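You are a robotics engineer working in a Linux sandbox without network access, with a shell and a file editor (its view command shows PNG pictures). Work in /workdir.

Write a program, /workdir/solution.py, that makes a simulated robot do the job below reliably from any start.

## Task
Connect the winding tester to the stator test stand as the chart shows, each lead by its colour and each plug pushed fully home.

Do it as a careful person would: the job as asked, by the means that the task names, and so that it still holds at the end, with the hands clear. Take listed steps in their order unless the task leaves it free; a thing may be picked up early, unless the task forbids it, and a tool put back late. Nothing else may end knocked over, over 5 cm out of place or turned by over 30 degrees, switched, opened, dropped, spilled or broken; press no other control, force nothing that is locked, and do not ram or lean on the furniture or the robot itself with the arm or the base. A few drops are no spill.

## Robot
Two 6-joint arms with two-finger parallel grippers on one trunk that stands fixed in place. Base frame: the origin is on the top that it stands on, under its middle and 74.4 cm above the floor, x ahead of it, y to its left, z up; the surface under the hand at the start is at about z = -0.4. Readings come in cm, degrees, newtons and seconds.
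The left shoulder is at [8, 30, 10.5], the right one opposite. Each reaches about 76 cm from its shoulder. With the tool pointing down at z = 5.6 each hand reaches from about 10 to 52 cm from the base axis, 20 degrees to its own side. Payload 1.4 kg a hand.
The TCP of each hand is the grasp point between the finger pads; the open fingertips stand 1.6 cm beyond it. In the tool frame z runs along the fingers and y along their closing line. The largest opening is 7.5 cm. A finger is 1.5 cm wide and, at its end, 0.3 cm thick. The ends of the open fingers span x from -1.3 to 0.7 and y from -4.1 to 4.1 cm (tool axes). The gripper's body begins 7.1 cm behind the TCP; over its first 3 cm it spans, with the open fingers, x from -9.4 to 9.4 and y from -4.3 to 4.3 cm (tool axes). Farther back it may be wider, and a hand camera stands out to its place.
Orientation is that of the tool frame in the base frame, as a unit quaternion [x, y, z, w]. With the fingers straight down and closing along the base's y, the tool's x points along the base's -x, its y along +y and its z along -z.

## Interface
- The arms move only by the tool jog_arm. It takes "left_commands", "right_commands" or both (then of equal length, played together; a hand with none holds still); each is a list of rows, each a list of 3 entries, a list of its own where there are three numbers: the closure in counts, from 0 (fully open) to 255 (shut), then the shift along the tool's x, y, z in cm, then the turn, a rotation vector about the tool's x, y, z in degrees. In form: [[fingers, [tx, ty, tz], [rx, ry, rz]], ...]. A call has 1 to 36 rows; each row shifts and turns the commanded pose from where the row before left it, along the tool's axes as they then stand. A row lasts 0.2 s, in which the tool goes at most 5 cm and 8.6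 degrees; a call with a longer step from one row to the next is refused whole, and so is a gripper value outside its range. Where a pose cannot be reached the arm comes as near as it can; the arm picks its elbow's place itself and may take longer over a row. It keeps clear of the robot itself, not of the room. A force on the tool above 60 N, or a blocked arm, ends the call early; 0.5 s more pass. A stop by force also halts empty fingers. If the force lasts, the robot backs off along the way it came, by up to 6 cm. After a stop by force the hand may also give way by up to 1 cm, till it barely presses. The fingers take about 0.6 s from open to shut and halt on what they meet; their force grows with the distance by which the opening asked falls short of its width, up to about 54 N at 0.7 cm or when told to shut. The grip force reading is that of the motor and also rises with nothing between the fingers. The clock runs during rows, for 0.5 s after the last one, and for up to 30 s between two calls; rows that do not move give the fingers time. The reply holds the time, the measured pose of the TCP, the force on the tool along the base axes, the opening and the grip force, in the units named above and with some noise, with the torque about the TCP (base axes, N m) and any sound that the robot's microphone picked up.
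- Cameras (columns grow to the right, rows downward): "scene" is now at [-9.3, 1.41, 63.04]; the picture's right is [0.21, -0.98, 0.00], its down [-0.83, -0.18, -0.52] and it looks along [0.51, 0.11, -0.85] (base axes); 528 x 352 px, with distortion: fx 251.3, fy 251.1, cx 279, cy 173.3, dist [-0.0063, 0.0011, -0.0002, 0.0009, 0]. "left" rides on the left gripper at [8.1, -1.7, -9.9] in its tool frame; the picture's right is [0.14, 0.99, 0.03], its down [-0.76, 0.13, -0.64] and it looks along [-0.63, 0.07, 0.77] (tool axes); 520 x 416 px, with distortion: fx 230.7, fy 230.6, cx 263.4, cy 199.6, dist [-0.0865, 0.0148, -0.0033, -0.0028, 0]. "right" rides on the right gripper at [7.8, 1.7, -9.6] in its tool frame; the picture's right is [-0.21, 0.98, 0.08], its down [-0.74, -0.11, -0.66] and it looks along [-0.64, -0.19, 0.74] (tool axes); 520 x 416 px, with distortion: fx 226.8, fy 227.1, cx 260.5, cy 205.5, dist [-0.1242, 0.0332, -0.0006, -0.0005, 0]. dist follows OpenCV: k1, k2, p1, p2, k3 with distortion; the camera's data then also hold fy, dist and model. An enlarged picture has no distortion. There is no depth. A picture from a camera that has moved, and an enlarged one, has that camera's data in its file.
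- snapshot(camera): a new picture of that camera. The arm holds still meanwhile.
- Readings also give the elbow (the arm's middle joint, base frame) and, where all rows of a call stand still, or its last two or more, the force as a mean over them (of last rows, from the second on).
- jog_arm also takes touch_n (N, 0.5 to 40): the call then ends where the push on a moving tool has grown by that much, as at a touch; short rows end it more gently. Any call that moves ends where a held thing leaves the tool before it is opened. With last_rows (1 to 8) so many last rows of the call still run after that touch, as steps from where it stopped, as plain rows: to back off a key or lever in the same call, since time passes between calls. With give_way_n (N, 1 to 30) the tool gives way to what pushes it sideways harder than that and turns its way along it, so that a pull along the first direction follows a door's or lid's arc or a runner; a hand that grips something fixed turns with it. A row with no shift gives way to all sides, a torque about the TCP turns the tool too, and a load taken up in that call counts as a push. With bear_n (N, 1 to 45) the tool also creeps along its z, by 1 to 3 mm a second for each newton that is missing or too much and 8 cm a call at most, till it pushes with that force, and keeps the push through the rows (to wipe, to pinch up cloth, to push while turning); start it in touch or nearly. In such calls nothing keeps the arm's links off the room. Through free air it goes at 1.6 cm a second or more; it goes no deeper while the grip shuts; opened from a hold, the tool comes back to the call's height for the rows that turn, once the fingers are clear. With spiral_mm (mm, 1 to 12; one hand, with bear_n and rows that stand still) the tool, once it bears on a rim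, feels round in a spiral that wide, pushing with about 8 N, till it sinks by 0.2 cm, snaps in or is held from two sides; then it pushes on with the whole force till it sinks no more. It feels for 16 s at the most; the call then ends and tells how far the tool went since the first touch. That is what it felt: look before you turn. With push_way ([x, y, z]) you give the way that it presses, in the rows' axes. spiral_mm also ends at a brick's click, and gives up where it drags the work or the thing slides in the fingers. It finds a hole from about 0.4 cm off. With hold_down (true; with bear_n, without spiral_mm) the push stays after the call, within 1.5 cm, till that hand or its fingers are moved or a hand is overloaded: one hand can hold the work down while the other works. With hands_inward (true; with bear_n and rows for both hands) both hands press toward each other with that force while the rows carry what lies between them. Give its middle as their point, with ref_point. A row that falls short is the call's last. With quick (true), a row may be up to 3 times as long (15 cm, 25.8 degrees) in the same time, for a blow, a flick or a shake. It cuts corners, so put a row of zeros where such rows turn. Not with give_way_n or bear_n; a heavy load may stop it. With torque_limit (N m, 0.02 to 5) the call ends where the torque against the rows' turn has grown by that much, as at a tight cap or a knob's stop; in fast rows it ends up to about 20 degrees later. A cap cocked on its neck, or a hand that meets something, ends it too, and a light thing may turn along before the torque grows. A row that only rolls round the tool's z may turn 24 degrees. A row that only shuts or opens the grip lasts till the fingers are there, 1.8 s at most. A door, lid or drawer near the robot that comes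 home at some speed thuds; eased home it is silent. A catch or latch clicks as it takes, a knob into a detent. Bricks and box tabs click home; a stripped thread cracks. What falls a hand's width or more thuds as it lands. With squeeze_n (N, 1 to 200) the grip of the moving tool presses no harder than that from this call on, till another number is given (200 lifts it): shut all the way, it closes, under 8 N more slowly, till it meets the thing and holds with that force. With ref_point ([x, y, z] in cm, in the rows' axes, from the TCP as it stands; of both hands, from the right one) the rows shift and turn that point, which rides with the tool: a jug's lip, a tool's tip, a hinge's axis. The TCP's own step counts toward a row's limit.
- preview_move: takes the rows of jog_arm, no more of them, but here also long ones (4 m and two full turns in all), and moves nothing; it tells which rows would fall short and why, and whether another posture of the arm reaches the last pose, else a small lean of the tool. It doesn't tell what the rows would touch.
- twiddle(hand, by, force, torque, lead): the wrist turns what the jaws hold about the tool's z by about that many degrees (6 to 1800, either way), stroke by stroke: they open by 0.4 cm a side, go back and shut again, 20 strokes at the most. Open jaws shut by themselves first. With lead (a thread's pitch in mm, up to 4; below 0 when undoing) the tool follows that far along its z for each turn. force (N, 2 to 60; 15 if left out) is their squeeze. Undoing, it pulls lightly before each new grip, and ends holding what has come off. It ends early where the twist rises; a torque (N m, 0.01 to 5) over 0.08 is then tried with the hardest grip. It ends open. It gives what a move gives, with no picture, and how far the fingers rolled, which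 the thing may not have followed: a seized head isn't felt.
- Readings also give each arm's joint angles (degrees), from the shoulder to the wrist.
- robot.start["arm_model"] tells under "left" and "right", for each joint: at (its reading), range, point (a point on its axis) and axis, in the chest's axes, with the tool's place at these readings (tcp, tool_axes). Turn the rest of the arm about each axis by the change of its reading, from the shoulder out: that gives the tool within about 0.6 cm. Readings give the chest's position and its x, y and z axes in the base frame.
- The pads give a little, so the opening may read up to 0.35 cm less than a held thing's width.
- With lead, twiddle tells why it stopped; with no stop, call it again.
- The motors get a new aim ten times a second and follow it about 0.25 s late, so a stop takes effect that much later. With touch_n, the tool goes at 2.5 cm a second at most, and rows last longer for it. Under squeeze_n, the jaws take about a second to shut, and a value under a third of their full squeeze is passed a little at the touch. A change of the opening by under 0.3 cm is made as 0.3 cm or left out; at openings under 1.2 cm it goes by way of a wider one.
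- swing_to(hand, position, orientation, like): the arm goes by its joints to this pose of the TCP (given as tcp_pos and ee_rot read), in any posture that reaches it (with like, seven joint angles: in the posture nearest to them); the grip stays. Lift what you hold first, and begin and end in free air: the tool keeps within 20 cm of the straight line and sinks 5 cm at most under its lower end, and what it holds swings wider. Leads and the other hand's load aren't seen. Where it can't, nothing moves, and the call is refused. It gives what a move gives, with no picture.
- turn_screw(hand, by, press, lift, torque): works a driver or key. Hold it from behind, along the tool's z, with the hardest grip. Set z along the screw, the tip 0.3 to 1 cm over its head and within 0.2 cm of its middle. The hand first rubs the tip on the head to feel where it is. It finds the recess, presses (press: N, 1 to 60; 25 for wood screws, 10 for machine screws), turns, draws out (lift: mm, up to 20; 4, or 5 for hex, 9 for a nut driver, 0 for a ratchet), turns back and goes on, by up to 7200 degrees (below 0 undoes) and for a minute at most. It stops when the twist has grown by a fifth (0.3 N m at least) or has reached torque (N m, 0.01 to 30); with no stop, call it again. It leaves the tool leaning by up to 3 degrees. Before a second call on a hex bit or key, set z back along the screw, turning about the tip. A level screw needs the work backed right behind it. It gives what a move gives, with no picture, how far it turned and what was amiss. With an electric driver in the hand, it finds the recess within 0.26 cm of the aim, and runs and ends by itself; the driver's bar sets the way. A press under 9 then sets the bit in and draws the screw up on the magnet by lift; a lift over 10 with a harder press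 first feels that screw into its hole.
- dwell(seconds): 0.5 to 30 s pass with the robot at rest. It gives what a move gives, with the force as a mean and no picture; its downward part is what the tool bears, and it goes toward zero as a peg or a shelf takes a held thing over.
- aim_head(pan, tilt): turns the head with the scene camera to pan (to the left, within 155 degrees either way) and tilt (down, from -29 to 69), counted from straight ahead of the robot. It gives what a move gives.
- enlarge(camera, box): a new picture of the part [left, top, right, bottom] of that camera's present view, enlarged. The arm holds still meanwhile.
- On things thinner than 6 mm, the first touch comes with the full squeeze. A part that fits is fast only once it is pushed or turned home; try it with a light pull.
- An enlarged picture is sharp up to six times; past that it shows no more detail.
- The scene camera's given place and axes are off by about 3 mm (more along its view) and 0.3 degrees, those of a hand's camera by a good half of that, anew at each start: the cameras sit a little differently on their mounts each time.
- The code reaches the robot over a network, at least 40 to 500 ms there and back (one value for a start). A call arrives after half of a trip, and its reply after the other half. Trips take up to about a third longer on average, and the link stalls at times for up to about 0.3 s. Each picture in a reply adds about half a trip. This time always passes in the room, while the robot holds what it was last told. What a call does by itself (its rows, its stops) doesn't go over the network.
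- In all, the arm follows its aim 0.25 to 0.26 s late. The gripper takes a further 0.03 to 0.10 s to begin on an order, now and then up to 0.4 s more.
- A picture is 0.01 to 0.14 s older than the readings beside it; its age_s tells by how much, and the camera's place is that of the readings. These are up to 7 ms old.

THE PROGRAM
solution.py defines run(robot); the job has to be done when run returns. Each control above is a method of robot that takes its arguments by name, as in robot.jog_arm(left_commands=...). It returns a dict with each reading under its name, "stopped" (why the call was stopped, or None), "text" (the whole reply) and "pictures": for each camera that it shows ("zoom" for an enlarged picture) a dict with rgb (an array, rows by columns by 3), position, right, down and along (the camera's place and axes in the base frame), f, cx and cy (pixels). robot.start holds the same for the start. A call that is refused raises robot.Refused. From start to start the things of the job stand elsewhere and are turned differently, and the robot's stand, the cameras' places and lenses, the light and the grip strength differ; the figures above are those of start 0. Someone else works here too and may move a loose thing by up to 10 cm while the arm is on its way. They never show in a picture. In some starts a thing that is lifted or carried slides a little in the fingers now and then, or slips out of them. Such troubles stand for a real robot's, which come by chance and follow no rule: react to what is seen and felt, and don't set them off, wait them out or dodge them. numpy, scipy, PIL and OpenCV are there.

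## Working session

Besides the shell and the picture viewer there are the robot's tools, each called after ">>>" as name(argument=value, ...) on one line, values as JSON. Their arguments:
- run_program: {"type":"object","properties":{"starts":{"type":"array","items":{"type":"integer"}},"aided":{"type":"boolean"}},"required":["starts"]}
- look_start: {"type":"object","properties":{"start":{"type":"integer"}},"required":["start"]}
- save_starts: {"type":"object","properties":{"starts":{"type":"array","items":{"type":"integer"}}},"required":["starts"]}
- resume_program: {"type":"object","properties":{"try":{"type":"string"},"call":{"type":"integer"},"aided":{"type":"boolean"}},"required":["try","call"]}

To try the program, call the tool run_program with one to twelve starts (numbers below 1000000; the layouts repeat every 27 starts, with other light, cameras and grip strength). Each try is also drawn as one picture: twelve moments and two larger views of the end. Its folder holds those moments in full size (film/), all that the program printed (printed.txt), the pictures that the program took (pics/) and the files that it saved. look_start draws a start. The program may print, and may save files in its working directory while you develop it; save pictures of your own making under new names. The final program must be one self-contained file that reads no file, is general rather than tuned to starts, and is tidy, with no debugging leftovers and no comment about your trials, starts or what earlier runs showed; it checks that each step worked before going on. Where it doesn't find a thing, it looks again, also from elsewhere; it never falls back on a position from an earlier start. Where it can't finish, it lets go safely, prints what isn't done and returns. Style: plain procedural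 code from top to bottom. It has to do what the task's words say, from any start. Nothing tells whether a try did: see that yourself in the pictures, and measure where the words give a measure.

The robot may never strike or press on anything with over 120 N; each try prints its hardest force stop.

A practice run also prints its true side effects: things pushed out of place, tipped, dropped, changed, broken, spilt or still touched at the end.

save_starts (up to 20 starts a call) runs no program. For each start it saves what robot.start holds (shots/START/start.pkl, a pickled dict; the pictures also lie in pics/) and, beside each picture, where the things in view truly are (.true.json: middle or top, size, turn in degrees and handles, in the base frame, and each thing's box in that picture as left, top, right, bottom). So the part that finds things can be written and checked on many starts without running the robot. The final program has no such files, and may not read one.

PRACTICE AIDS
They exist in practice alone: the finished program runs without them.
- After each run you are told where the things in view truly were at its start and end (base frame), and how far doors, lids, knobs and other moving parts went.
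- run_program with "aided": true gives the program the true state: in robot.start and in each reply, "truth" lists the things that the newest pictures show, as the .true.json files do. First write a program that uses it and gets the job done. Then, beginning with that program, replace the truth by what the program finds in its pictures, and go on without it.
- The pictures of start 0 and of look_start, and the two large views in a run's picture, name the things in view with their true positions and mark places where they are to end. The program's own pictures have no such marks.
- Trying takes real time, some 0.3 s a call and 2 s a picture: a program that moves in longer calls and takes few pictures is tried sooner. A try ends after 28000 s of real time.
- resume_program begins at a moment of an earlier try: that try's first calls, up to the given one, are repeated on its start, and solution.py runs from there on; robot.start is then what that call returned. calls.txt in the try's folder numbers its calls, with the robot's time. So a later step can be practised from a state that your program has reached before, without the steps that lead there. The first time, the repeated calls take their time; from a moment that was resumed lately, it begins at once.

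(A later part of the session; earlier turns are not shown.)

```bash
cd /workdir; cat parts/90_job.py; cat parts/70_plugging.py
```

```text
# ---------------------------------------------------------------- the job

def standing_out(cell, device, colour, view):
    """How far a plug stands out of its socket in a view of the panel, or None if it isn't there."""
    home = socket_places(device)[device["sockets"][colour]] - [PLUG_HALF[0] * cell["scale"], 0, 0], np.eye(3)
    pose, quality = max((fit_plug(cell, view, colour, shifted(home, [-out, 0, 0]), [0.4, 0.03, 0.01, 8, 0.5, 0.5], 0.2,
                                  front=0.3) for out in (0.0, 0.5, 1.0)), key=lambda fit: fit[1])
    note("seat", device["kind"], colour, device["plugged"][colour], home[0][0] - pose[0][0], quality)  #DBG
    return home[0][0] - pose[0][0] if quality > 0.12 else None


def look_round(cell):
    """With the hands out of the way, sees where the devices and the leads now are. Gives a view of each panel."""
    for hand in HANDS:
        park(cell, hand)
    views = [follow_device(cell, device) for device in cell["devices"].values()]
    map_leads(cell)
    return views


def check_seats(cell):
    """Looks at the plugs that have snapped home and doubts those that no longer look it."""
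    for device, view in zip(cell["devices"].values(), look_round(cell)):
        for colour, state in device["plugged"].items() if view else ():
            out = standing_out(cell, device, colour, view)
            if state == "home" and (loose_plugs(cell, colour, 1, 1.55) if out is None else out > 0.4):
                note("!! DOUBT", colour, device["kind"], out)  #DBG
                device["plugged"][colour] = "doubted"


def stand_astray(cell):
    poses = cell["devices"]["stand"]["pose"], cell["stand_place"]
    return straying(*(nudge(pose, [DEVICE_DEPTH / 2, 0, 0, 0, 0, 0]) for pose in poses)) > ASTRAY


def drawn_back(cell, tool, share):
    """The pose of a tool that has drawn the stand by a share of the way back to where it stood."""
    home = chain(cell["stand_place"], chain(invert(cell["devices"]["stand"]["pose"]), tool))
    change = share * gap(tool, home) * [1, 1, 0, 0, 0, 1]
    return tool[0] + change[:3], turn(change[3:]) @ tool[1]


def drawing_hold(cell, hand):
    """Merit and hold on the stator, the better the farther this hand can draw the stand back with it."""
    stand = cell["devices"]["stand"]
    holds = list(pinches(hand, stand, (-10, 0, 10, 20)))
    for share in (0.4, 0.7, 1.0):
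        _, room = solve(cell[hand]["fitted"], [drawn_back(cell, hold["tool"], share) for hold in holds])
        for hold in itertools.compress(holds, room > 3):
            hold.update(merit=hold["merit"] + 0.6, share=share)
    return best_hold(cell, hand, stand, [hold for hold in holds if "share" in hold], [present_cloud(cell, OTHER[hand])])


def put_back(cell):
    """Takes the stand by its stator and draws it back to where it stood."""
    holds = {hand: drawing_hold(cell, hand) for hand in HANDS}
    hand = max(HANDS, key=lambda each: holds[each][0])
    arm, hold = cell[hand], holds[hand][1]
    stand = cell["devices"]["stand"]; note("== BACK", hand, hold and hold["share"], gap(stand["pose"], cell["stand_place"])[[0, 1, 5]].round(1))  #DBG
    if not hold:
        return
    if take_hold(cell, hand, hold):
        goals = [drawn_back(cell, tool_pose(cell, hand), share) for share in np.linspace(hold["share"], 0, 8)]
        path, room = solve(arm["fitted"], goals)
        goal, joints = goals[np.argmax(room > 0)], path[np.argmax(room > 0)]
        for _ in range(8):
            aim = arm["aim"] + 0.7 * (joints - read_joints(cell, hand))
            aim = np.clip(aim, joints - PULLING_LAG, joints + PULLING_LAG)
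            if straying(tool_pose(cell, hand), goal) < 0.7 or not drive(cell, hand, [aim], 0.4, rest=2):
                break
            note("backing", gap(tool_pose(cell, hand), goal), arm["aim"] - read_joints(cell, hand))  #DBG
    leave_hold(cell, hand, hold)
    look_round(cell)
    note("!! back", gap(stand["pose"], cell["stand_place"])[[0, 1, 5]].round(1))  #DBG


def open_devices(cell, colour):
    """The devices that still lack this lead, from left to right."""
    return sorted((device for device in cell["devices"].values() if colour not in device["plugged"]),
                  key=lambda device: -device["pose"][0][1])


def unfinished(cell, colour):
    return [device for device in cell["devices"].values() if device["plugged"].get(colour) not in ("home", "proved")]


def hanging_loop(cell, colour):
    """Points along the loop in which a lead will lie once it is connected, and its slack."""
    first, last = (socket_pose(device, colour, device["pose"]) for device in cell["devices"].values())
    slack = CABLE_LENGTH - np.linalg.norm(first[0] - last[0])
    out, share = [-12 - slack / 2, 0, 0], np.linspace(0, 1, 40)
    weights = np.stack([(1 - share) ** 3, 3 * share * (1 - share) ** 2, 3 * share ** 2 * (1 - share), share ** 3], -1)
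    return weights @ [first[0], place(first, out), place(last, out), last[0]], slack


def next_lead(cell, setbacks, layings):
    """The lead to go on with: a begun one first, then one near the devices whose loop buries no loose plugs."""
    left = [colour for colour in COLOURS if unfinished(cell, colour) and setbacks[colour] < MOST_SETBACKS]
    plugs = {colour: [pose[0] for _, pose in likely_plugs(cell, colour)[:len(open_devices(cell, colour))]]
             for colour in left}

    def buries(colour, other):
        loop, _ = hanging_loop(cell, colour)
        return sum(np.exp(-np.sum((loop - plug)[:, :2] ** 2, axis=1).min() / 20) for plug in plugs[other])

    def rank(colour):
        count = len(open_devices(cell, colour))
        ahead = max((place(invert(device["pose"]), plug)[0] + plug[0]
                     for plug in plugs[colour] for device in cell["devices"].values()), default=0)
        harm = sum(buries(colour, other) - buries(other, colour) for other in left)
        return (setbacks[colour] // (6 if count == 1 else 3), count, not layings[colour],
                harm - ahead / 50 - hanging_loop(cell, colour)[1] / 40)

    return min(left, key=rank, default=None)


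def plan_end(cell, device, colour, plug):
    """Merit, picking hand, grip and plugging hand for one end of a lead. The grip is None for the plugging grip."""
    plugger = plugging_hand(cell, device, colour)
    if ready_to_plug(cell, plugger, colour, plug):
        return np.inf, plugger, None, plugger
    return *(choose_grip(cell, [plugger, OTHER[plugger]], colour, plug) or (-np.inf, None, None)), plugger


def advance_lead(cell, colour, layings, fumbles):
    """Plugs one end of a lead in, or lays it ready for that. False if neither came off.

    A failure before the plug gets to its socket is a fumble."""
    for device in unfinished(cell, colour):
        if colour in device["plugged"]:
            return press_again(cell, plugging_hand(cell, device, colour), device, colour)
    devices = open_devices(cell, colour)
    plugs = sorted(seek_plugs(cell, colour, len(devices)), key=lambda plug: -plug[0][1])
    if len(plugs) < len(devices):
        devices = [min(devices, key=lambda device: abs(device["pose"][0][1] - plug[0][1])) for plug in plugs]
    plans = [(*plan_end(cell, device, colour, plug), device, plug) for device, plug in zip(devices, plugs)]
    _, hand, grip, plugger, device, plug = max(plans, key=lambda plan: plan[0], default=[None] * 6)
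    if not hand:
        note("!! no way", colour, len(plugs))  #DBG
        tug_lead(cell, colour)
        return False
    note("== PLUG", colour, device["kind"], hand, plugger, "direct" if not grip else "flip" if grip[1][1, 1] < 0 else "fwd")  #DBG
    done, fumbled = False, True
    plug = take(cell, hand, colour, plug, grip or plugging_grip(cell))
    if plug:
        slip_out(cell, hand, colour, plug)
    if plug and lift(cell, hand):
        spots = free_spots(cell, colour, plug)
        spring = np.sign(heading(plug[1][:, 0])) * min(20 + 12 * layings[colour], 50)
        usable = hand == plugger and holds_plug(cell, hand, SQUARELY) and cell[hand]["held"][1][1, 1] > 0
        spot = usable and grip and choose_spot(cell, hand, spots, hand, [plugging_grip(cell)], 0)
        if not usable or grip and not spot:
            layings[colour] += 1
            done = lay_ready(cell, hand, spots, plugger, spring) and layings[colour] < 3
        elif not grip or set_down(cell, hand, spot) and tip_back(cell, hand, colour) and lift(cell, hand):
            layings[colour], fumbled = 0, False
            done = plug_in(cell, hand, device, colour)
            if cell[hand]["held"] and holds_plug(cell, hand):
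                lay_ready(cell, hand, spots, plugging_hand(cell, device, colour), spring)
    else:
        mind_empty_grip(cell, hand)
    let_go(cell, hand)
    fumbles[colour] = fumbles[colour] + (not done) if fumbled else 0
    return done


def learn_work_place(cell):
    """Finds the devices, reads the chart and learns where the hands truly are. Tells what is amiss, or None."""
    if not survey_devices(cell):
        return "the tester and the test stand were not both found"
    if not read_chart(cell):
        return "the chart could not be read"
    for hand in HANDS:
        cell[hand]["sightings"] = []
        placed = calibrate(cell, hand) or calibrate(cell, hand)
        park(cell, hand)
        if not placed:
            return f"the {hand} hand's camera did not find the panels"
    return None


def free_leads(cell):
    """Draws out any lead that a device stands on. True if one was pulled, so that the device now stands otherwise."""
    pulls = 0
    for _ in range(MOST_SETBACKS):
        look_round(cell)
        pinned = pulls < MOST_PULLS and pinned_lead(cell)
        if not pinned:
            break
        pulls += pull_free(cell, *pinned)
    for hand in HANDS:
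        park(cell, hand)
    return pulls > 0


def connect_leads(cell):
    """Goes from lead to lead, with a look round after each step, till all are home or none can be helped."""
    setbacks, layings, fumbles = (dict.fromkeys(COLOURS, 0) for _ in range(3))
    returns = 0
    for _ in range(MOST_STEPS):
        look_round(cell)
        if stand_astray(cell) and returns < 4:
            put_back(cell)
            returns += 1
        if not next_lead(cell, setbacks, layings):
            check_seats(cell)
        colour = next_lead(cell, setbacks, layings)
        if checkpoint(cell) or sum(setbacks.values()) > 22: break  #DBG
        if not colour:
            break
        if not advance_lead(cell, colour, layings, fumbles):
            note("SETBACK", colour)  #DBG
            setbacks[colour] += 1
            if fumbles[colour] == 3:
                fumbles[colour] = 0
                look_round(cell)
                tug_lead(cell, colour)
        elif not layings[colour]:
            for hand in HANDS:
                cell[hand].update(tried=[], lower=0.0)


def run(robot):
    cell = {"robot": robot, "reply": robot.start, "table": BENCH_LEVEL, "devices": {}, "snaps": 0,
            "lenses": {camera: as_view(picture) for camera, picture in robot.start["pictures"].items()}}
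    for hand in HANDS:
        cell[hand] = new_arm(robot.start, hand)
    for hand in HANDS:
        park(cell, hand)
    try:
        amiss = learn_work_place(cell) or free_leads(cell) and learn_work_place(cell)
        if not amiss:
            connect_leads(cell)
    except robot.Refused as refusal:
        amiss = f"the robot refused a call ({refusal})"
    for hand in HANDS:
        let_go(cell, hand)
        park(cell, hand)
    if amiss:
        print(f"Not done: the tester is not connected to the stand, because {amiss}.")
    for colour in COLOURS:
        for device in unfinished(cell, colour):
            print(f"Not done: the {colour} lead is not home in the {device['kind']}.")
# ---------------------------------------------------------------- plugging in
# A tip is the place of the pin's end, counted from the socket's mouth in the panel's axes.
# A plug in a socket is "short" till it snaps "home".
# If it later looks loose it is "doubted", till a push has "proved" it.

def pin_end(cell):
    return np.array([(PLUG_HALF[0] + PIN_LENGTH) * cell["scale"], 0.0, 0.0])


def tool_for(cell, hand, mouth, tip):
    """The tool's pose that holds the plug square to the panel with its pin's end at tip."""
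    return chain(nudge(mouth, [*(tip - pin_end(cell)), cell[hand]["roll"], 0, 0]), invert(cell[hand]["held"]))


def joints_for(cell, hand, mouth, tip):
    return solve(cell[hand]["fitted"], [tool_for(cell, hand, mouth, tip)])[0][0]


def sight_socket(cell, hand, device, colour):
    """The pose of the socket's mouth and the held plug's tip, as the hand's camera sees them."""
    panel = sight_panel(cell, hand, device)
    if not panel:
        return None, None
    mouth = socket_pose(device, colour, panel)
    return mouth, place(chain(invert(mouth), chain(tool_pose(cell, hand), cell[hand]["held"])), pin_end(cell))


def socket_pose(device, colour, panel):
    return chain(panel, (socket_places(device)[device["sockets"][colour]], np.eye(3)))


def measure_held(cell, hand, colour):
    """Measures where the plug sits in the fingers. False if it doesn't sit as it was taken.

    A faint outline that isn't midway between the fingers, where clear ones were, has strayed onto a finger."""
    arm, tool = cell[hand], tool_pose(cell, hand)
    arm["held"][0][1] = midway(arm)
    guess = chain(tool, arm["held"])
    view = close_up(cell, hand, guess[0], 5)
    for sideways, search in ((0.3, 0.6), (0.01, 0.4)):
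        pose, quality = fit_plug(cell, view, colour, guess, [0.4, sideways, 0.3, 0.3, 0.05, 0.05], search)
        note("held", colour, chain(invert(guess), pose)[0], quality, chain(invert(pose), tool)[0] - plugging_grip(cell)[0])  #DBG
        clear, aside = quality > 0.62 and colour != "black", abs(place(invert(guess), pose[0])[1])
        if clear or aside < (0.1 if colour == "black" else 0.2) + 0.22 * (not arm["middles"]):
            break
    if quality < 0.15 or not holds_plug(cell, hand, SQUARELY):
        return False
    arm["held"] = chain(invert(tool), fit_pitch(cell, view, pose))
    if clear:
        arm["middles"].append(arm["held"][0][1])
    ahead, _, above, _, pitch, _ = gap(plugging_grip(cell), invert(arm["held"]))
    note("sits", True, ahead, above, pitch)  #DBG
    return -1.35 < ahead < 1.0 and -0.45 < above < 0.72 and abs(pitch) < 10


def inward_rates(arm, joints, mouth):
    """How many degrees each joint turns for a cm that the plug goes in."""
    return np.linalg.solve(forward(arm["fitted"], joints)[2][0], np.r_[mouth[1][:, 0], 0, 0, 0])


def inward_ways(cell, hand, mouth):
    """From -1 to 1, which way each joint turns as the pin enters."""
    return np.clip(inward_rates(cell[hand], joints_for(cell, hand, mouth, np.zeros(3)), mouth) / 0.03, -1, 1)


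def run_up(cell, hand, mouth, tip):
    """Backs off and brings the pin's end to tip, each joint turning the way it will turn going in."""
    arm, goal = cell[hand], joints_for(cell, hand, mouth, tip)
< truncated lines 312-369 >
...1] - aside)) / 30 - 0.6 * axes[2, 2]}


def ways_to_hold(hand, device, colour):
    aside = (2 - device["sockets"][colour]) * SOCKET_PITCH
    if device["kind"] == "stand":
        crown = STATOR_MIDDLE + STATOR_RADIUS * UP
        tops = [crown, crown + [1.5, 0, 0], (9, 10.3 * SIDE[hand], FOOT_HEIGHT)]
        return [*pinches(hand, device, range(-10, 61, 10)), *presses(hand, device, tops, aside)]
    holds = []
    for opening, rearmost, outmost in ((0.0, 10.5, 9.0), (FULL_OPENING, 7.8, 6.8)):
        asides = np.unique(np.clip(aside + SIDE[hand] * np.array([0, 4.5, 9]), -outmost, outmost))
        tops = itertools.product((DEVICE_DEPTH / 2, rearmost), asides, [PANEL_HEIGHT["tester"]])
        holds += presses(hand, device, tops, aside, opening)
    return holds


def bearing_aim(arm, joints, device, hold, push_force):
    """The aim that bears down on the device and pulls against a push on its panel, as far as the hold allows."""
    pull = min(push_force, hold["pull"])
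    return strained(arm, joints, FINGER_CORNER, device["pose"][1] @ [-pull, 0, -min(hold["slant"] * pull, HOLDING)])


def body_room(cell, arm, joints):
    """How near the arm comes to anything that stands on the bench, leaving out its fingers."""
    centres, radii = arm_cloud(arm, joints, 0.0)
    behind_fingers = place(invert(pose_at(arm["fitted"], joints)), centres)[..., 2] < -5.3
    return (room_at(cell, centres) - radii)[behind_fingers].min()


def best_hold(cell, hand, device, holds, beside):
    """Merit and hold of the best one that keeps clear of the other arm, at ease and strained. Else 0 and None."""
    arm = cell[hand]
    joints, room = solve(arm["fitted"], [hold["tool"] for hold in holds])
    room = np.minimum(room, 3 + solve(arm["fitted"], [shifted(hold["tool"], 3.5 * UP) for hold in holds])[1])
    best = 0.0, None
    for index in sorted(np.flatnonzero(room > 4), key=lambda index: -holds[index]["merit"]):
        hold = holds[index]
        if hold["merit"] + 1 < best[0]:
            break
        resting = arm_cloud(arm, joints[index], hold["opening"])
        bearing = arm_cloud(arm, bearing_aim(arm, joints[index], device, hold, 14), hold["closing"])
        apart = min(cloud_gap(resting, beside[0])[0], 1.0 + 0.6 * cloud_gap(bearing, beside[-1])[0])
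        easy = min((room[index] - 3) / 6, (apart + 0.5) / 3, body_room(cell, arm, joints[index]) / 1.6, 1)
        if easy > 0.25 and easy + hold["merit"] > best[0]:
            best = easy + hold["merit"], hold
            hold["dbg"] = f"z{hold['tool'][0][2]:.0f}r{room[index]:.0f}a{apart:.1f}c{body_room(cell, arm, joints[index]):.1f}s{np.abs(bearing_aim(arm, joints[index], device, hold, 14) - joints[index]).max():.0f}", joints[index].round()  #DBG
    note("hold", hand, best[0], best[1] and (best[1]["dbg"], best[1]["pull"]))  #DBG
    return best


def choose_hold(cell, hand, device, colour, working):
    """Merit and hold for this hand on the device, while the other's tool works at the socket of this colour."""
    pusher, mouth = cell[OTHER[hand]], socket_pose(device, colour, device["pose"])
    beside = [arm_cloud(pusher, twisting(pusher, mouth, working, force, down)[:3], 2 * PLUG_HALF[1])
              for force, down in ((0, 0), (FIRM_PUSH, BEARING_DOWN))]
    return best_hold(cell, hand, device, ways_to_hold(hand, device, colour), beside)


def take_hold(cell, hand, hold):
    """Brings the fingers to a hold on a device, lower down if they miss it. False if they don't have it."""
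    cell[hand]["opening"], pinching = hold["opening"], hold["opening"] > hold["closing"]
    for lower in (0.0, 0.5, 1.0) if travel(cell, hand, shifted(hold["tool"], 3.5 * UP)) else ():
        if not glide(cell, hand, shifted(hold["tool"], -lower * UP), 0.7, within=pinching and 0.2):
            break
        note("pinch", tool_pose(cell, hand)[0] - hold["tool"][0])  #DBG
        if set_fingers(cell, hand, hold["closing"]) > hold["opening"] - 4:
            return True
        set_fingers(cell, hand, hold["opening"])
    return False


def leave_hold(cell, hand, hold):
    relax(cell, hand, pace=1.0)
    set_fingers(cell, hand, hold["opening"])
    glide(cell, hand, shifted(tool_pose(cell, hand), 3.5 * UP))
    park(cell, hand)


def plugging_roll(cell, hand, device, colour, steadied):
    """Merit and roll about the pin for this hand at a socket, less for a way that has missed before.

    If the device is to be steadied, the hand rolls aside to make room for the other."""
    arm, mouth = cell[hand], socket_pose(device, colour, device["pose"])
    options = []
    for roll in -SIDE[hand] * np.array(ROLLS if steadied else [0]):
        tools = [chain(nudge(mouth, [-back, 0, 0, roll, 0, 0]), plugging_grip(cell)) for back in (5.5, 2, -1)]
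        joints, room = solve(arm["fitted"], tools)
        merit = min(room.min() / 12, 1) - (np.linalg.norm(mouth[0] - arm["model"]["points"][0]) + abs(roll)) / 100
        if room.min() > 0 and (not roll or body_room(cell, arm, joints[1]) > 1.0):
            holding = choose_hold(cell, OTHER[hand], device, colour, tools[1])[0]
            merit += holding / 5 + steadied * min(holding, 1.3)
        options.append((merit - device["misses"].count((colour, hand, roll)) * (0.12 + abs(roll) / 25), roll))
    note("hands", colour, device["kind"], hand, np.array(options).ravel())  #DBG
    return max(options)


def plugging_hand(cell, device, colour):
    """The hand for a socket. A hold for the other hand comes first only once the plug has proved to need it."""
    missed = any(miss[0] == colour for miss in device["misses"])
    steadied = colour in device["plugged"] or device["slides"] and missed
    return max(HANDS, key=lambda hand: plugging_roll(cell, hand, device, colour, steadied))


def steady(cell, hand, device, colour):
    """Brings this hand to hold the device while the other plugs a lead in. Tells its hold, or None."""
    device["pose"] = level(sight_panel(cell, OTHER[hand], device) or device["pose"])
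    working = tool_for(cell, OTHER[hand], socket_pose(device, colour, device["pose"]), np.array([1.4, 0, 0]))
    _, hold = choose_hold(cell, hand, device, colour, working)
    if hold and not (take_hold(cell, hand, hold) and bear(cell, hand, device, hold, RESTING_HOLD)):
        leave_hold(cell, hand, hold)
        note("!! hold missed")  #DBG
        return None
    note("!! " + (("W" if hold["closing"] else "P" if hold["opening"] else "p") + f"{cell[OTHER[hand]]['roll']:.0f}" if hold else "no hold")); snapshot(cell, "scene")  #DBG
    return hold


def bear(cell, hand, device, hold, push_force):
    arm = cell[hand]
    aim = bearing_aim(arm, solve(arm["fitted"], [hold["tool"]])[0][0], device, hold, push_force)
    if np.abs(aim - arm["aim"]).max() < 0.1: return True  #DBG
    ok = drive(cell, hand, [aim], 1.0, rest=1); note("bear", push_force, device["pose"][1].T @ (place(tool_pose(cell, hand), FINGER_CORNER) - place(hold["tool"], FINGER_CORNER)), cell["reply"][hand + "_contact_force"]); return ok  #DBG
    return np.allclose(aim, arm["aim"]) or drive(cell, hand, [aim], 1.0, rest=1)


def push(cell, hand, device, colour, most, hold):
    """Twists the plug on with the least force that keeps it going. Stops if the device slides instead.

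    Tells whether it snaps "home", is "stuck", has "slipped" in the fingers or is "beside" the hole.
    It is "lost" if the panel isn't seen or the pin doesn't get to it."""
    snaps, force, stalls, state = cell["snaps"], FIRST_PUSH, 0, "stuck"
    mouth, tip = sight_socket(cell, hand, device, colour)
    if not mouth:
        return "lost"
    first, deepest, entered, resting = tip, tip[0], tip[0] > ENTERED, mouth
    for _ in range(40):
        limit = most if entered else ENTERING_PUSH
        force = min(force, limit)
        down = (tip[0] > CAUGHT) * min(force, BEARING_DOWN) * (1.0 if entered and not hold else 0.6)
        if (stalls > 2 * entered or hold and not bear(cell, OTHER[hand], device, hold, force)
                or not shove(cell, hand, mouth, tip, force, down)):
            break
        was = mouth  #DBG
        mouth, tip = sight_socket(cell, hand, device, colour)
        if mouth: note("PUSH", colour, device["kind"], round(force), tip, gap(was, mouth)[[0, 1, 5]], turn_vector(mouth[1].T @ chain(tool_pose(cell, hand), cell[hand]["held"])[1]).round(1), "first", first)  #DBG
        if cell["snaps"] > snaps: note("SNAP", colour, device["kind"], f"{force:.0f}x{_ + 1}")  #DBG
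        if not mouth:
            break
        entering = tip[0] > ENTERED and not entered
        entered |= entering
        if place(invert(resting), mouth[0])[0] - FLEX * force > (1.5 if hold else 0.25):
            note("!! slid", round(force), round(place(invert(resting), mouth[0])[0] - FLEX * force, 1))  #DBG
            device.update(slides=True, pose=level(chain(mouth, chain(invert(resting), device["pose"]))))
            break
        drifted = np.linalg.norm((tip - first)[1:]) > 0.35 + 0.55 * entered
        if cell["snaps"] > snaps or tip[0] > PIN_LENGTH + 0.8 or drifted:
            state = "slipped"
            break
        if entered and device["slides"] and not hold:
            break
        if entering:
            first = tip
        if tip[0] > deepest + 0.07:
            deepest, stalls = tip[0], 0
        else:
            stalls, force = stalls + (force >= limit), force + 2
    for less in np.arange(force - 2, RESTING_HOLD - 1, -2) if hold else ():
        relax(cell, hand, 2 / (less + 2))
        bear(cell, OTHER[hand], device, hold, less)
    relax(cell, hand)
    if cell["snaps"] == snaps: note("!!" if entered else "miss", state, round(force))  #DBG
    if cell["snaps"] > snaps:
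        return "home"
    if not holds_plug(cell, hand):
        return "slipped" if entered else "lost"
    return state if entered else "beside" if deepest > -0.35 else "lost"


def find_hole(cell, hand, device, colour, most, hold):
    """Feeds the pin into the socket and pushes it on, drawing back after each miss. Tells how the last push ends."""
    snaps, trim, slides, resting = cell["snaps"], np.zeros(3), device["slides"], device["pose"]
    mouth, _ = sight_socket(cell, hand, device, colour)
    for aside, up in HOLE_SEARCH:
        wanted = np.array([-0.85, SIDE[hand] * aside, up + 0.1])
        mouth = mouth and line_up(cell, hand, device, colour, mouth, wanted, trim)
        if not mouth:
            break
        inside = joints_for(cell, hand, mouth, wanted + trim + [1.3, 0, 0])
        drive(cell, hand, [inside + leads(cell[hand], inward_ways(cell, hand, mouth))], 0.25, rest=1)
        note("FED", colour, device["kind"], hand, wanted)  #DBG
        state = "home" if cell["snaps"] > snaps else push(cell, hand, device, colour, most, hold)
        adrift = straying(device["pose"], resting) > (2.5 if hold else 0.7)
        if state != "beside" or device["slides"] != slides or adrift:
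            return state
    return "beside"


def work_in(cell, hand, device, colour, state, most):
    """Brings a plug home that is "beside" its socket or "stuck" in it, and tells how that ends, like push.

    If the device slides or the plug is tight, the other hand holds the device."""
    steps = {"beside": find_hole, "stuck": push}
    if not device["slides"]:
        state = steps[state](cell, hand, device, colour, FIRM_PUSH, None)
    if state == "stuck" or state == "beside" and device["slides"]:
        hold = steady(cell, OTHER[hand], device, colour)
        state = steps[state](cell, hand, device, colour, most, hold)
        if hold:
            leave_hold(cell, OTHER[hand], hold)
    return state


def leave_socket(cell, hand, device):
    relax(cell, hand)
    set_fingers(cell, hand, PICK_OPENING)
    cell[hand]["held"] = None
    away = device["pose"][1] @ turn([cell[hand]["roll"], 0, 0]) @ OFF_PLUG
    glide(cell, hand, shifted(tool_pose(cell, hand), away))


def plug_in(cell, hand, device, colour):
    """Takes the held plug to its socket and pushes it in. False if it isn't home."""
    cell[hand]["roll"] = plugging_roll(cell, hand, device, colour, device["slides"])[1]
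    before = tool_for(cell, hand, socket_pose(device, colour, device["pose"]), np.array([-2.0, 0, 2.5]))
    if not travel(cell, hand, before, 2.5) or not measure_held(cell, hand, colour):
        note("!! not held")  #DBG
        return False
    mouth, _ = sight_socket(cell, hand, device, colour)
    near = mouth and glide(cell, hand, tool_for(cell, hand, mouth, np.array([-1.3, 0, 0])), 1.0)
    state = work_in(cell, hand, device, colour, "beside", HARD_PUSH) if near else "beside"
    if state in ("beside", "lost"):
        device["misses"].append((colour, hand, cell[hand]["roll"]))
        relax(cell, hand)
        glide(cell, hand, shifted(tool_pose(cell, hand), -1.5 * device["pose"][1][:, 0]))
        glide(cell, hand, before)
        return False
    device["plugged"][colour] = "home" if state == "home" else "short"
    note("PLUGGED", colour, device["kind"], state == "home")  #DBG
    leave_socket(cell, hand, device)
    return state == "home"


def press_again(cell, hand, device, colour):
    """Takes a new grip on a plug that seems to stand out of its socket and pushes it in. False if it isn't home."""
    arm, wanted, short = cell[hand], np.array([1.2, 0, 0]), device["plugged"][colour] == "short"
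    arm.update(opening=PICK_OPENING, roll=plugging_roll(cell, hand, device, colour, True)[1])
    plug = wanted - pin_end(cell), turn([arm["roll"], 0, 0])
    grip = nudge(plugging_grip(cell), [0, -midway(arm), 0, 0, 0, 0])
    above = chain(socket_pose(device, colour, device["pose"]), shifted(chain(plug, grip), OFF_PLUG))
    note("== AGAIN", colour, device["kind"], device["plugged"][colour], hand)  #DBG
    if not travel(cell, hand, above):
        return False
    arm["held"], trim, home = invert(grip), np.zeros(3), False
    mouth, _ = sight_socket(cell, hand, device, colour)
    for tip in (wanted + 2 * plug[1][:, 2], wanted):
        mouth = (mouth and glide(cell, hand, tool_for(cell, hand, mouth, tip + trim), 1.0)
                 and line_up(cell, hand, device, colour, mouth, tip, trim))
    square = mouth and feels_plug(cell, hand)
    if mouth and holds_plug(cell, hand):
        set_fingers(cell, hand, 0.0, FULL_SQUEEZE if square else FIRM_SQUEEZE)
        mouth = sight_socket(cell, hand, device, colour)[0] or mouth
        arm["held"] = chain(invert(tool_pose(cell, hand)), chain(mouth, plug))
        state = work_in(cell, hand, device, colour, "stuck", HARD_PUSH if short else FIRM_PUSH)
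        home = state == "home" or state == "stuck" and not short
    elif mouth and cell["reply"][f"{hand}_width"] < 0.7:
        del device["plugged"][colour]
    if home:
        device["plugged"][colour] = "home" if short else "proved"
    else:
        device["misses"].append((colour, hand, arm["roll"]))
    note("PLUGGED", colour, device["kind"], home)  #DBG
    leave_socket(cell, hand, device)
    return home
```

```bash
cd /workdir; cat dev/fm.py; cat /tmp/p2.py; ls runs | tail -25; ls runs/053_start114 runs/053_start114/pics | head -30; cat runs/053_start114/printed.txt; wc -l runs/053_start11[148]/calls.txt
```

```text
import sys
exec(open('/workdir/dev/pre.py').read())
d='runs/'+sys.argv[1]; P=call_pics(d)
calls=sorted(P); ends=[c for c in calls if all(c-k in P for k in range(8)) and c+1 not in P]
print(len(ends),ends)
sel=[i for i in range(int(sys.argv[3]),int(sys.argv[4])) if i<len(ends)]
T=[]
for i in sel:
    c=ends[i]; a=c
    while a-1 in P: a-=1
    F=[json.load(open(P[k][:-4]+'.json'))['f'] for k in range(a,c+1)]
    b=a+int(np.argmin([sum(F[j:j+6]) for j in range(len(F)-5)]))
    im,_=table_map([pic_view(P[k]) for k in range(b,b+6)],0.0)
    im=bgr(im)[110:540,200:950]; im=cv2.resize(im,None,fx=.42,fy=.42,interpolation=cv2.INTER_AREA); im=(255*(im/255)**.75).astype(np.uint8)
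    cv2.putText(im,f'{c}',(4,176),0,.5,(255,255,255),2); T.append(im)
while len(T)%5: T.append(T[0]*0)
cv2.imwrite('/workdir/view/'+sys.argv[2],np.vstack([np.hstack(T[i:i+5]) for i in range(0,len(T),5)]))
import sys
exec(open('/workdir/dev/pre.py').read())
T=[]
for a in sys.argv[1:]:
    d,cs=a.split(':'); P=call_pics('runs/'+d)
    for c in map(int,cs.split(',')):
        v=pic_view(P[c]); im=cv2.resize(bgr(255*(v['image']/255)**.6),(260,208),interpolation=cv2.INTER_AREA); cv2.putText(im,d[-3:]+':'+str(c),(4,20),0,.6,(255,255,255),2); T.append(im)
while len(T)%6: T.append(T[0]*0)
cv2.imwrite('/workdir/view/m2.png',np.vstack([np.hstack(T[i:i+6]) for i in range(0,len(T),6)]))
050_start98
050_start99
051_start87
051_start93
051_start95
052_start100
052_start101
052_start102
052_start104
052_start105
052_start106
052_start107
052_start108
052_start109
052_start110
053_start111
053_start112
053_start113
053_start114
053_start115
053_start116
053_start117
053_start118
053_start119
053_start136
runs/053_start114:
calls.txt
film
film.png
pics
printed.txt
solution.py

runs/053_start114/pics:
000_left.json
000_left.png
000_right.json
000_right.png
000_scene.json
000_scene.png
010_scene.json
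010_scene.png
011_zoom.json
011_zoom.png
012_zoom.json
012_zoom.png
013_zoom.json
013_zoom.png
014_zoom.json
014_zoom.png
015_zoom.json
015_zoom.png
016_zoom.json
016_zoom.png
017_zoom.json
Not done: the red lead is not home in the tester.
  1631 runs/053_start111/calls.txt
  1978 runs/053_start114/calls.txt
  1826 runs/053_start118/calls.txt
  5435 total
```

```bash
cd /workdir; cat parts/10_head.py | sed -n 1,110p; cat parts/30_plugs.py
```

```text
"""Connect the winding tester to the stator test stand as the chart shows.

Lengths are in cm and angles in degrees. A pose is a pair (position, 3 x 3 axes).
The sizes of the things are nominal; the scale seen at the sockets multiplies them.
"""
import itertools
import re

import cv2
import numpy as np
from scipy import ndimage
from scipy.optimize import least_squares, linear_sum_assignment
from scipy.sparse.csgraph import shortest_path
from scipy.spatial.distance import cdist
from scipy.spatial.transform import Rotation

HANDS = ("left", "right")
OTHER = {"left": "right", "right": "left"}
SIDE = {"left": 1.0, "right": -1.0}
COLOURS = ("red", "yellow", "blue", "black", "green")
TINTS = {"red": (1.05, -0.1), "yellow": (0.17, -1.2), "blue": (-0.45, 0.55), "green": (-0.8, -0.55)}
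UP = np.array([0.0, 0.0, 1.0])
HALF_TURN = np.zeros(3), np.diag([-1.0, -1.0, 1.0])

SOCKET_PITCH = 4.445
SOCKET_HEIGHT = 3.89
DISC_RADIUS = 0.88
DEVICE_WIDTH = 24.0
DEVICE_DEPTH = 13.0
PANEL_HEIGHT = {"tester": 11.2, "stand": 7.4}
FOOT_HEIGHT = 1.5
STATOR_MIDDLE = np.array([7.95, 0.0, 8.1])
STATOR_RADIUS = 6.5
# The blocks that make up a device: front, rear, width and height. The stand has a panel, a foot, wires and the stator.
BLOCKS = {"tester": [(0, DEVICE_DEPTH, DEVICE_WIDTH, PANEL_HEIGHT["tester"])],
          "stand": [(0, 2.3, DEVICE_WIDTH, PANEL_HEIGHT["stand"]), (0, DEVICE_DEPTH, DEVICE_WIDTH, FOOT_HEIGHT),
                    (1.0, 3.5, 19.0, 10.0), (3.5, DEVICE_DEPTH, 2 * STATOR_RADIUS, STATOR_MIDDLE[2] + STATOR_RADIUS)]}
PLUG_HALF = np.array([1.667, 0.695, 0.695])
PLUG_ROUNDING = 0.3
PIN_LENGTH = 1.76
CABLE_LENGTH = 46.0
# How much wider than a plug the fingers stand if they hold it so.
SQUARELY, WITH_CABLE, BY_EDGES = 0.12, 0.42, 0.6

FULL_OPENING = 7.5
FINGER_CORNER = np.array([0.5, 0.0, 1.5])
PAD = np.array([-0.2, 0.0, 1.05])
FINGER_RIDGES = np.array([(x, y, -1.0) for x in (0, -1) for y in (-0.33, 0.33)])
FINGER_SLOPE = ((0, 1.33, 3.1, 4.9, 5.64, 6.2, 6.6), (1.13, 2.43, 4.3, 5.93, 6.9, 8.2, 9.9))
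FRICTION = np.array([0.35, 0.8, 0.85, 1.0, 0.55, 0.45])
STIFFNESS = np.radians([80.0, 80.0, 80.0, 10.0, 10.0, 10.0])
ARM_DOUBT = np.array([1.0, 1.0, 1.0, 2.5, 2.0, 2.5, 0.5, 0.4, 0.4, 0.15, 0.15, 0.15, 0.7, 0.7, 0.7])
STRAIGHT_ELBOW = 24.0
PARKED = (26.0, 42.0, 25.0)
BENCH_MIDDLE = (28.0, 0.0)
PLUGGING_TILT = 41.0
PLUGGING_PAD = np.array([-0.45, 0.0, 1.02])
PICK_OPENING = 2.6
HOVER = 5.5
OFF_PLUG = np.array([-2.5, 0.0, 4.5])
FLEX = 0.03
MOST_STRAIN = 20.0
MOST_GIVE = 17.0
SNAG_LAG = 5.0
PULLING_LAG = 16.0
BRACING = 7.0
HEAVING = 14.0
ASTRAY = 3.2
MOST_STEPS = 60
MOST_PULLS = 3
MOST_SETBACKS = 12
HOLDING = 30.0
RESTING_HOLD = 3.0
TIP_PULL = 6.0
GENTLE_SQUEEZE = 6.0
FIRM_SQUEEZE = 18.0
FULL_SQUEEZE = 200.0
CAUGHT = 0.05
ENTERED = 0.75
FIRST_PUSH = 5.0
ENTERING_PUSH = 9.0
FIRM_PUSH = 17.0
HARD_PUSH = 27.0
BEARING_DOWN = 12.0
ROLLS = (0, 15, 30)
TWISTS = (0, 15, -15, 15, -15, 15, -15, 0)
HOLE_SEARCH = ((0, 0), (0, 0), (0.1, -0.05), (0, 0.14), (0, -0.13), (-0.1, 0),
               (0, 0.3), (0, -0.27), (0, 0.45), (0, 0.6))

# The level that the head camera's pictures are laid on. Each hand learns the work's true height by its own camera.
BENCH_LEVEL = -0.55
HEAD_POSES = ((0, 55), (0, 46), (15, 62), (-15, 62))
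MAP_X = (4.0, 64.0)
MAP_Y = (-56.0, 54.0)
MAP_RES = 10.0
PRINT_RES = 20.0
MARK_SPACING = {"tester": 13, "stand": 5}
LEAST_MARKS = 7
PIXEL_ORIGIN = 0.5


# ---------------------------------------------------------------- geometry

def unit(v):
    return np.asarray(v, float) / np.linalg.norm(v, axis=-1, keepdims=True)


def turn(vector):
    return Rotation.from_rotvec(np.radians(vector)).as_matrix()

# ---------------------------------------------------------------- the plugs
# A plug's frame lies in the middle of its body: x toward the pin, z up.

def lying_height(cell):
    return cell["table"] + PLUG_HALF[2] * cell["scale"]


def level(pose):
    return pose[0], turn([0, 0, heading(pose[1][:, 0])])


def upright(pose):
    """Like level, but a plug that clearly slopes keeps its slope."""
    slope = -np.degrees(np.arcsin(pose[1][2, 0]))
    return nudge(level(pose), [0, 0, 0, 0, slope * (abs(slope) > 5), 0])


def roll_of(pose):
    """How far a plug is rolled about its pin, or 0 unless it clearly is."""
    roll = turn_vector(upright(pose)[1].T @ pose[1])[0]
    return roll * (abs(roll) > 12)


def tints(image):
    """Red over green, blue over green and brightness, all as logarithms."""
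    red, green, blue = np.moveaxis(np.log(np.asarray(image, np.float32) + 8), -1, 0)
    return np.stack([red - green, blue - green, np.maximum(red, np.maximum(green, blue))], -1)


def tinged(tint, colour, least):
    """From 0 to 1, how clearly each tint is that colour's, with more than the least share of its strength."""
    wanted = np.array(TINTS[colour], np.float32)
    share = tint[..., :2] @ wanted / (wanted @ wanted)
    aligned = share * np.linalg.norm(wanted) / (np.linalg.norm(tint[..., :2], axis=-1) + 1e-6)
    return np.clip((share - least) / 0.25, 0, 1) * np.clip((aligned - 0.8) / 0.08, 0, 1)


def likeness(image, colour):
    """From 0 to 1, how much each pixel looks like a lead of that colour."""
    tint = tints(image)
    if colour != "black":
        return tinged(tint, colour, 0.45)
    darker = np.percentile(tint[..., 2], 75) - tint[..., 2]
    return np.clip((darker - 0.45) / 0.3, 0, 1) * np.clip((0.45 - np.linalg.norm(tint[..., :2], axis=-1)) / 0.2, 0, 1)


def plug_stencil(yaw, res):
    """Weights that answer to a plug seen from above: body and tail on, all round it off."""
    x, y = np.mgrid[4.4:-4.41:-1 / res, 4.4:-4.41:-1 / res]
    along, across, _ = np.moveaxis(np.stack([x, y, 0 * x], -1) @ turn([0, 0, yaw]), -1, 0)
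    across = np.abs(across)
    parts = [(1.0, (np.abs(along) < 1.4) & (across < 0.55)),
             (-0.7, (np.abs(along) < 1.8) & (np.abs(across - 1.45) < 0.25)),
             (-0.6, (np.abs(along - 2.75) < 0.45) & (across < 0.7)),
             (-0.4, (np.abs(along + 3.1) < 0.5) & (np.abs(across - 1.0) < 0.35)),
             (0.3, (np.abs(along + 2.9) < 0.7) & (across < 0.17))]
    return sum(weight * part / part.sum() for weight, part in parts).astype(np.float32)


def plug_candidates(shown, height):
    """Likely poses of plugs in a map of one colour, the best first."""
    small = blur(shown, 1.0)[::2, ::2]
    yaws = np.arange(0, 360, 10)
    scores = np.array([cv2.filter2D(small, -1, plug_stencil(yaw, MAP_RES / 2)) for yaw in yaws])
    best = scores.max(0)
    peaks = np.argwhere((best == ndimage.maximum_filter(best, 11)) & (best > 0.55))
    peaks = sorted(map(tuple, peaks), key=lambda peak: -best[peak])
    points = map_points(height)[::2, ::2]
    return [(best[peak], (points[peak], turn([0, 0, yaws[scores[:, peak[0], peak[1]].argmax()]])))
            for peak in peaks]


def plug_cloud(scale):
    """Points on the rounded corners of a plug's body."""
    ways = [way for way in itertools.product((0, 0.3, 0.62, 1), repeat=3) if max(way) == 1]
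    corner = PLUG_HALF - PLUG_ROUNDING + PLUG_ROUNDING * unit(ways)
    return scale * np.concatenate([corner * signs for signs in itertools.product((-1, 1), repeat=3)])


def outline(view, pose, cloud):
    """Points of a convex body that lie on its outline in the picture, and the outward normals there."""
    pixels = project(view, place(pose, cloud))
    hull = cv2.convexHull(pixels.astype(np.float32), returnPoints=False).ravel()
    hull = np.r_[hull, hull[0]]
    sides = np.diff(pixels[hull], axis=0)
    along = np.r_[0, np.cumsum(np.linalg.norm(sides, axis=1))]
    spots = (np.arange(96) + 0.5) / 96 * along[-1]
    points = np.stack([np.interp(spots, along, values) for values in cloud[hull].T], -1)
    return points, unit(sides[np.searchsorted(along, spots) - 1][:, ::-1] * [1, -1])


def fill(view, points):
    """The pixels that the hull of these points covers."""
    mask = np.zeros(view["image"].shape[:2], np.float32)
    return cv2.fillConvexPoly(mask, cv2.convexHull(project(view, points).round().astype(np.int32)), 1.0)


def find_edges(view, shown, pixels, normals, reach, width):
    """Where the colour ends along each normal, and how clearly."""
    steps = np.arange(-reach - width, reach + width, 0.5)
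    spots = pixels[:, None] + normals[:, None] * steps[:, None]
    window = np.r_[np.ones(round(2 * width)), 0, -np.ones(round(2 * width))] / round(2 * width)
    drop = ndimage.correlate1d(sample(shown, spots), window, axis=1)
    slope = np.linalg.norm(ndimage.gaussian_filter1d(sample(view["image"], spots), 1.6, axis=1, order=1), axis=-1)
    score = np.clip(drop, 0, 1) ** 2 * np.sqrt(slope) * np.clip(1.2 - 0.5 * np.abs(steps) / reach, 0, 1)
    best = np.clip((score * (np.abs(steps) <= reach)).argmax(1), 3, len(steps) - 4)
    each = np.arange(len(pixels))
    best += np.argmax([slope[each, best + k] for k in range(-2, 3)], axis=0) - 2
    return steps[best] + 0.5 * peak_offset(*(slope[each, best + k] for k in (-1, 0, 1))), drop[each, best]


def edge_likeness(view, colour, per_cm, rim, pale):
    """Like likeness, for close views.

    With pale, a face also counts that is only faintly tinged against the rim round the plug; without, only a vivid one.
    Black is told from its soft shadow by being darker than what lies next to it."""
    tint = tints(blur(view["image"], max(1.0, 0.02 * per_cm)))
    if colour == "black":
        grey = np.clip((0.5 - np.linalg.norm(tint[..., :2], axis=-1)) / 0.2, 0, 1)
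        return 0.5 + 0.5 * np.minimum(np.tanh((blur(tint[..., 2], 0.15 * per_cm) - tint[..., 2]) / 0.08), grey)
    shown = tinged(tint, colour, 0.45)
    lead, ground = tint[shown > 0.5], tint[(rim > 0) & (shown < 0.5)]
    if pale and len(ground):
        return 0.4 * shown + 0.6 * tinged(tint - np.median(ground, axis=0), colour, 0.1)
    if not pale and len(lead):
        vivid = np.percentile(np.linalg.norm(lead[:, :2], axis=1), 80) / np.linalg.norm(TINTS[colour])
        return tinged(tint, colour, max(0.45, float(vivid) / 2))
    return shown


def fit_plug(cell, view, colour, guess, doubt, search, first_turn=(0, 0, 0), front=np.inf):
    """The plug's pose from its outline, and the share of the outline that fits.

    doubt tells how far the guess may be off along and about its own axes;
    the plug is sought up to search cm from it. The outline counts up to x = front.
    Seen from behind, the long faces mirror the room, so that only the rear face counts."""
    cloud = whole = plug_cloud(cell["scale"])
    if unit(guess[0] - view["pose"][0]) @ guess[1][:, 0] > 0.945:
        cloud = whole[whole[:, 0] < 0]
    per_cm = view["f"][0] / ((guess[0] - view["pose"][0]) @ view["pose"][1][:, 2])
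    change = np.r_[0.0, 0.0, 0.0, first_turn]
    body, hull, around = (fill(view, place(nudge(guess, change), points))
                          for points in (cloud, whole, whole + 0.3 * np.sign(whole)))
    if per_cm < 0 or body.sum() < (0.8 * per_cm) ** 2:
        return guess, 0.0
    rim = around - hull
    shown = edge_likeness(view, colour, per_cm, rim, cloud is whole)
    if colour == "black":
        soft = blur(body, 0.1 * per_cm)
        body, rim = body * (1 - soft), soft * (1 - body)
    left, top, wide, high = cv2.boundingRect(around.astype(np.uint8))
    stencil = (body / body.sum() - 0.7 * rim / max(rim.sum(), 1))[top:top + high, left:left + wide]
    far = round(search * per_cm)
    area = np.pad(shown, far)[top:top + high + 2 * far, left:left + wide + 2 * far]
    away = np.hypot(*np.mgrid[-far:far + 1, -far:far + 1]) / far
    shift = np.array(cv2.minMaxLoc(cv2.matchTemplate(area, stencil, cv2.TM_CCORR) - 0.1 * away ** 2)[3]) - far
    for reach in (None, 0.35, 0.2, 0.12, 0.08):
        points, normals = outline(view, nudge(guess, change), cloud)
        pixels = project(view, place(nudge(guess, change), points))
        if reach is None:
            offsets, clear, noise = normals @ shift, np.ones(len(points)), 0.3
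        else:
            offsets, clear = find_edges(view, shown, pixels, normals, max(reach * per_cm, 2), max(0.1 * per_cm, 2))
            noise = max(reach / 4, 0.5 / per_cm)
        weight = np.clip((clear - 0.12) / 0.25, 0, 1) * (points[:, 0] < front)

        def errors(change):
            moved = project(view, place(nudge(guess, change), points)) - pixels
            return ((moved * normals).sum(1) - offsets) / per_cm / noise

        def misfit(change):
            error = errors(change)
            return np.r_[0.5 * weight * np.sign(error) * np.sqrt(np.log1p(error ** 2)), change / doubt]

        change = least_squares(misfit, change, x_scale=[0.1, 0.1, 0.1, 3, 3, 3], max_nfev=15).x
    keep("fit", view=view, colour=colour, guess=guess, doubt=doubt, search=search, scale=cell["scale"], pose=nudge(guess, change), edges=pixels + normals * offsets[:, None], weight=weight)  #DBG
    return nudge(guess, change), np.mean(weight * (np.abs(errors(change)) < 2))


def turned_round(view, colour, pose):
    """Whether the plug's tapering tail shows where its pin is taken to be."""
    shown = likeness(blur(view["image"], 1.0), colour).astype(np.float32)
    beyond = np.array(list(itertools.product((2.1, 2.4, 2.7), (-0.25, 0, 0.25), [0])))
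    ahead, behind = (sample(shown, project(view, place(pose, way * beyond))).mean() for way in (1, -1))
    return ahead > behind + 0.5


def fit_pitch(cell, view, pose):
    """Tips a plug that is seen from behind about its rear face, till its top ends where the picture shows."""
    pitches = np.arange(-12, 25, 0.1)
    rear = np.array([(PLUG_ROUNDING - PLUG_HALF[0]) * cell["scale"], 0, 0])
    poses = [chain(nudge(pose, [*rear, 0, -pitch, 0]), (-rear, np.eye(3))) for pitch in pitches]
    edge = np.outer(np.linspace(-0.3, 0.3, 25), [0, 1, 0]) + PLUG_HALF[2] * cell["scale"] * UP
    pixels = project(view, [place(each, edge - rear) for each in poses])
    start = project(view, place(pose, edge + rear))
    beyond = (pixels - start)[:, 0] @ unit(pixels[-1, 0] - pixels[0, 0]) > 0.3 * np.linalg.norm(start[-1] - start[0])
    slope = np.linalg.norm(np.median(ndimage.gaussian_filter1d(
        np.log(sample(view["image"], pixels) + 20), 2.0, axis=0, order=1), axis=1), axis=1) * beyond
    earlier = np.maximum.accumulate(np.r_[np.zeros(8), slope[:-8]])
    score = slope / (earlier + 0.004) / (1 + (pitches / np.where(pitches < 0, 4, 8)) ** 2)
    best = (score * (slope == ndimage.maximum_filter1d(slope, 9))).argmax()
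    note("pitch", pitches[best], score[best], slope[best] * 100)  #DBG
    amend(pose=poses[best] if score[best] > 1.0 else pose)  #DBG
    return poses[best] if score[best] > 1.0 else pose
```

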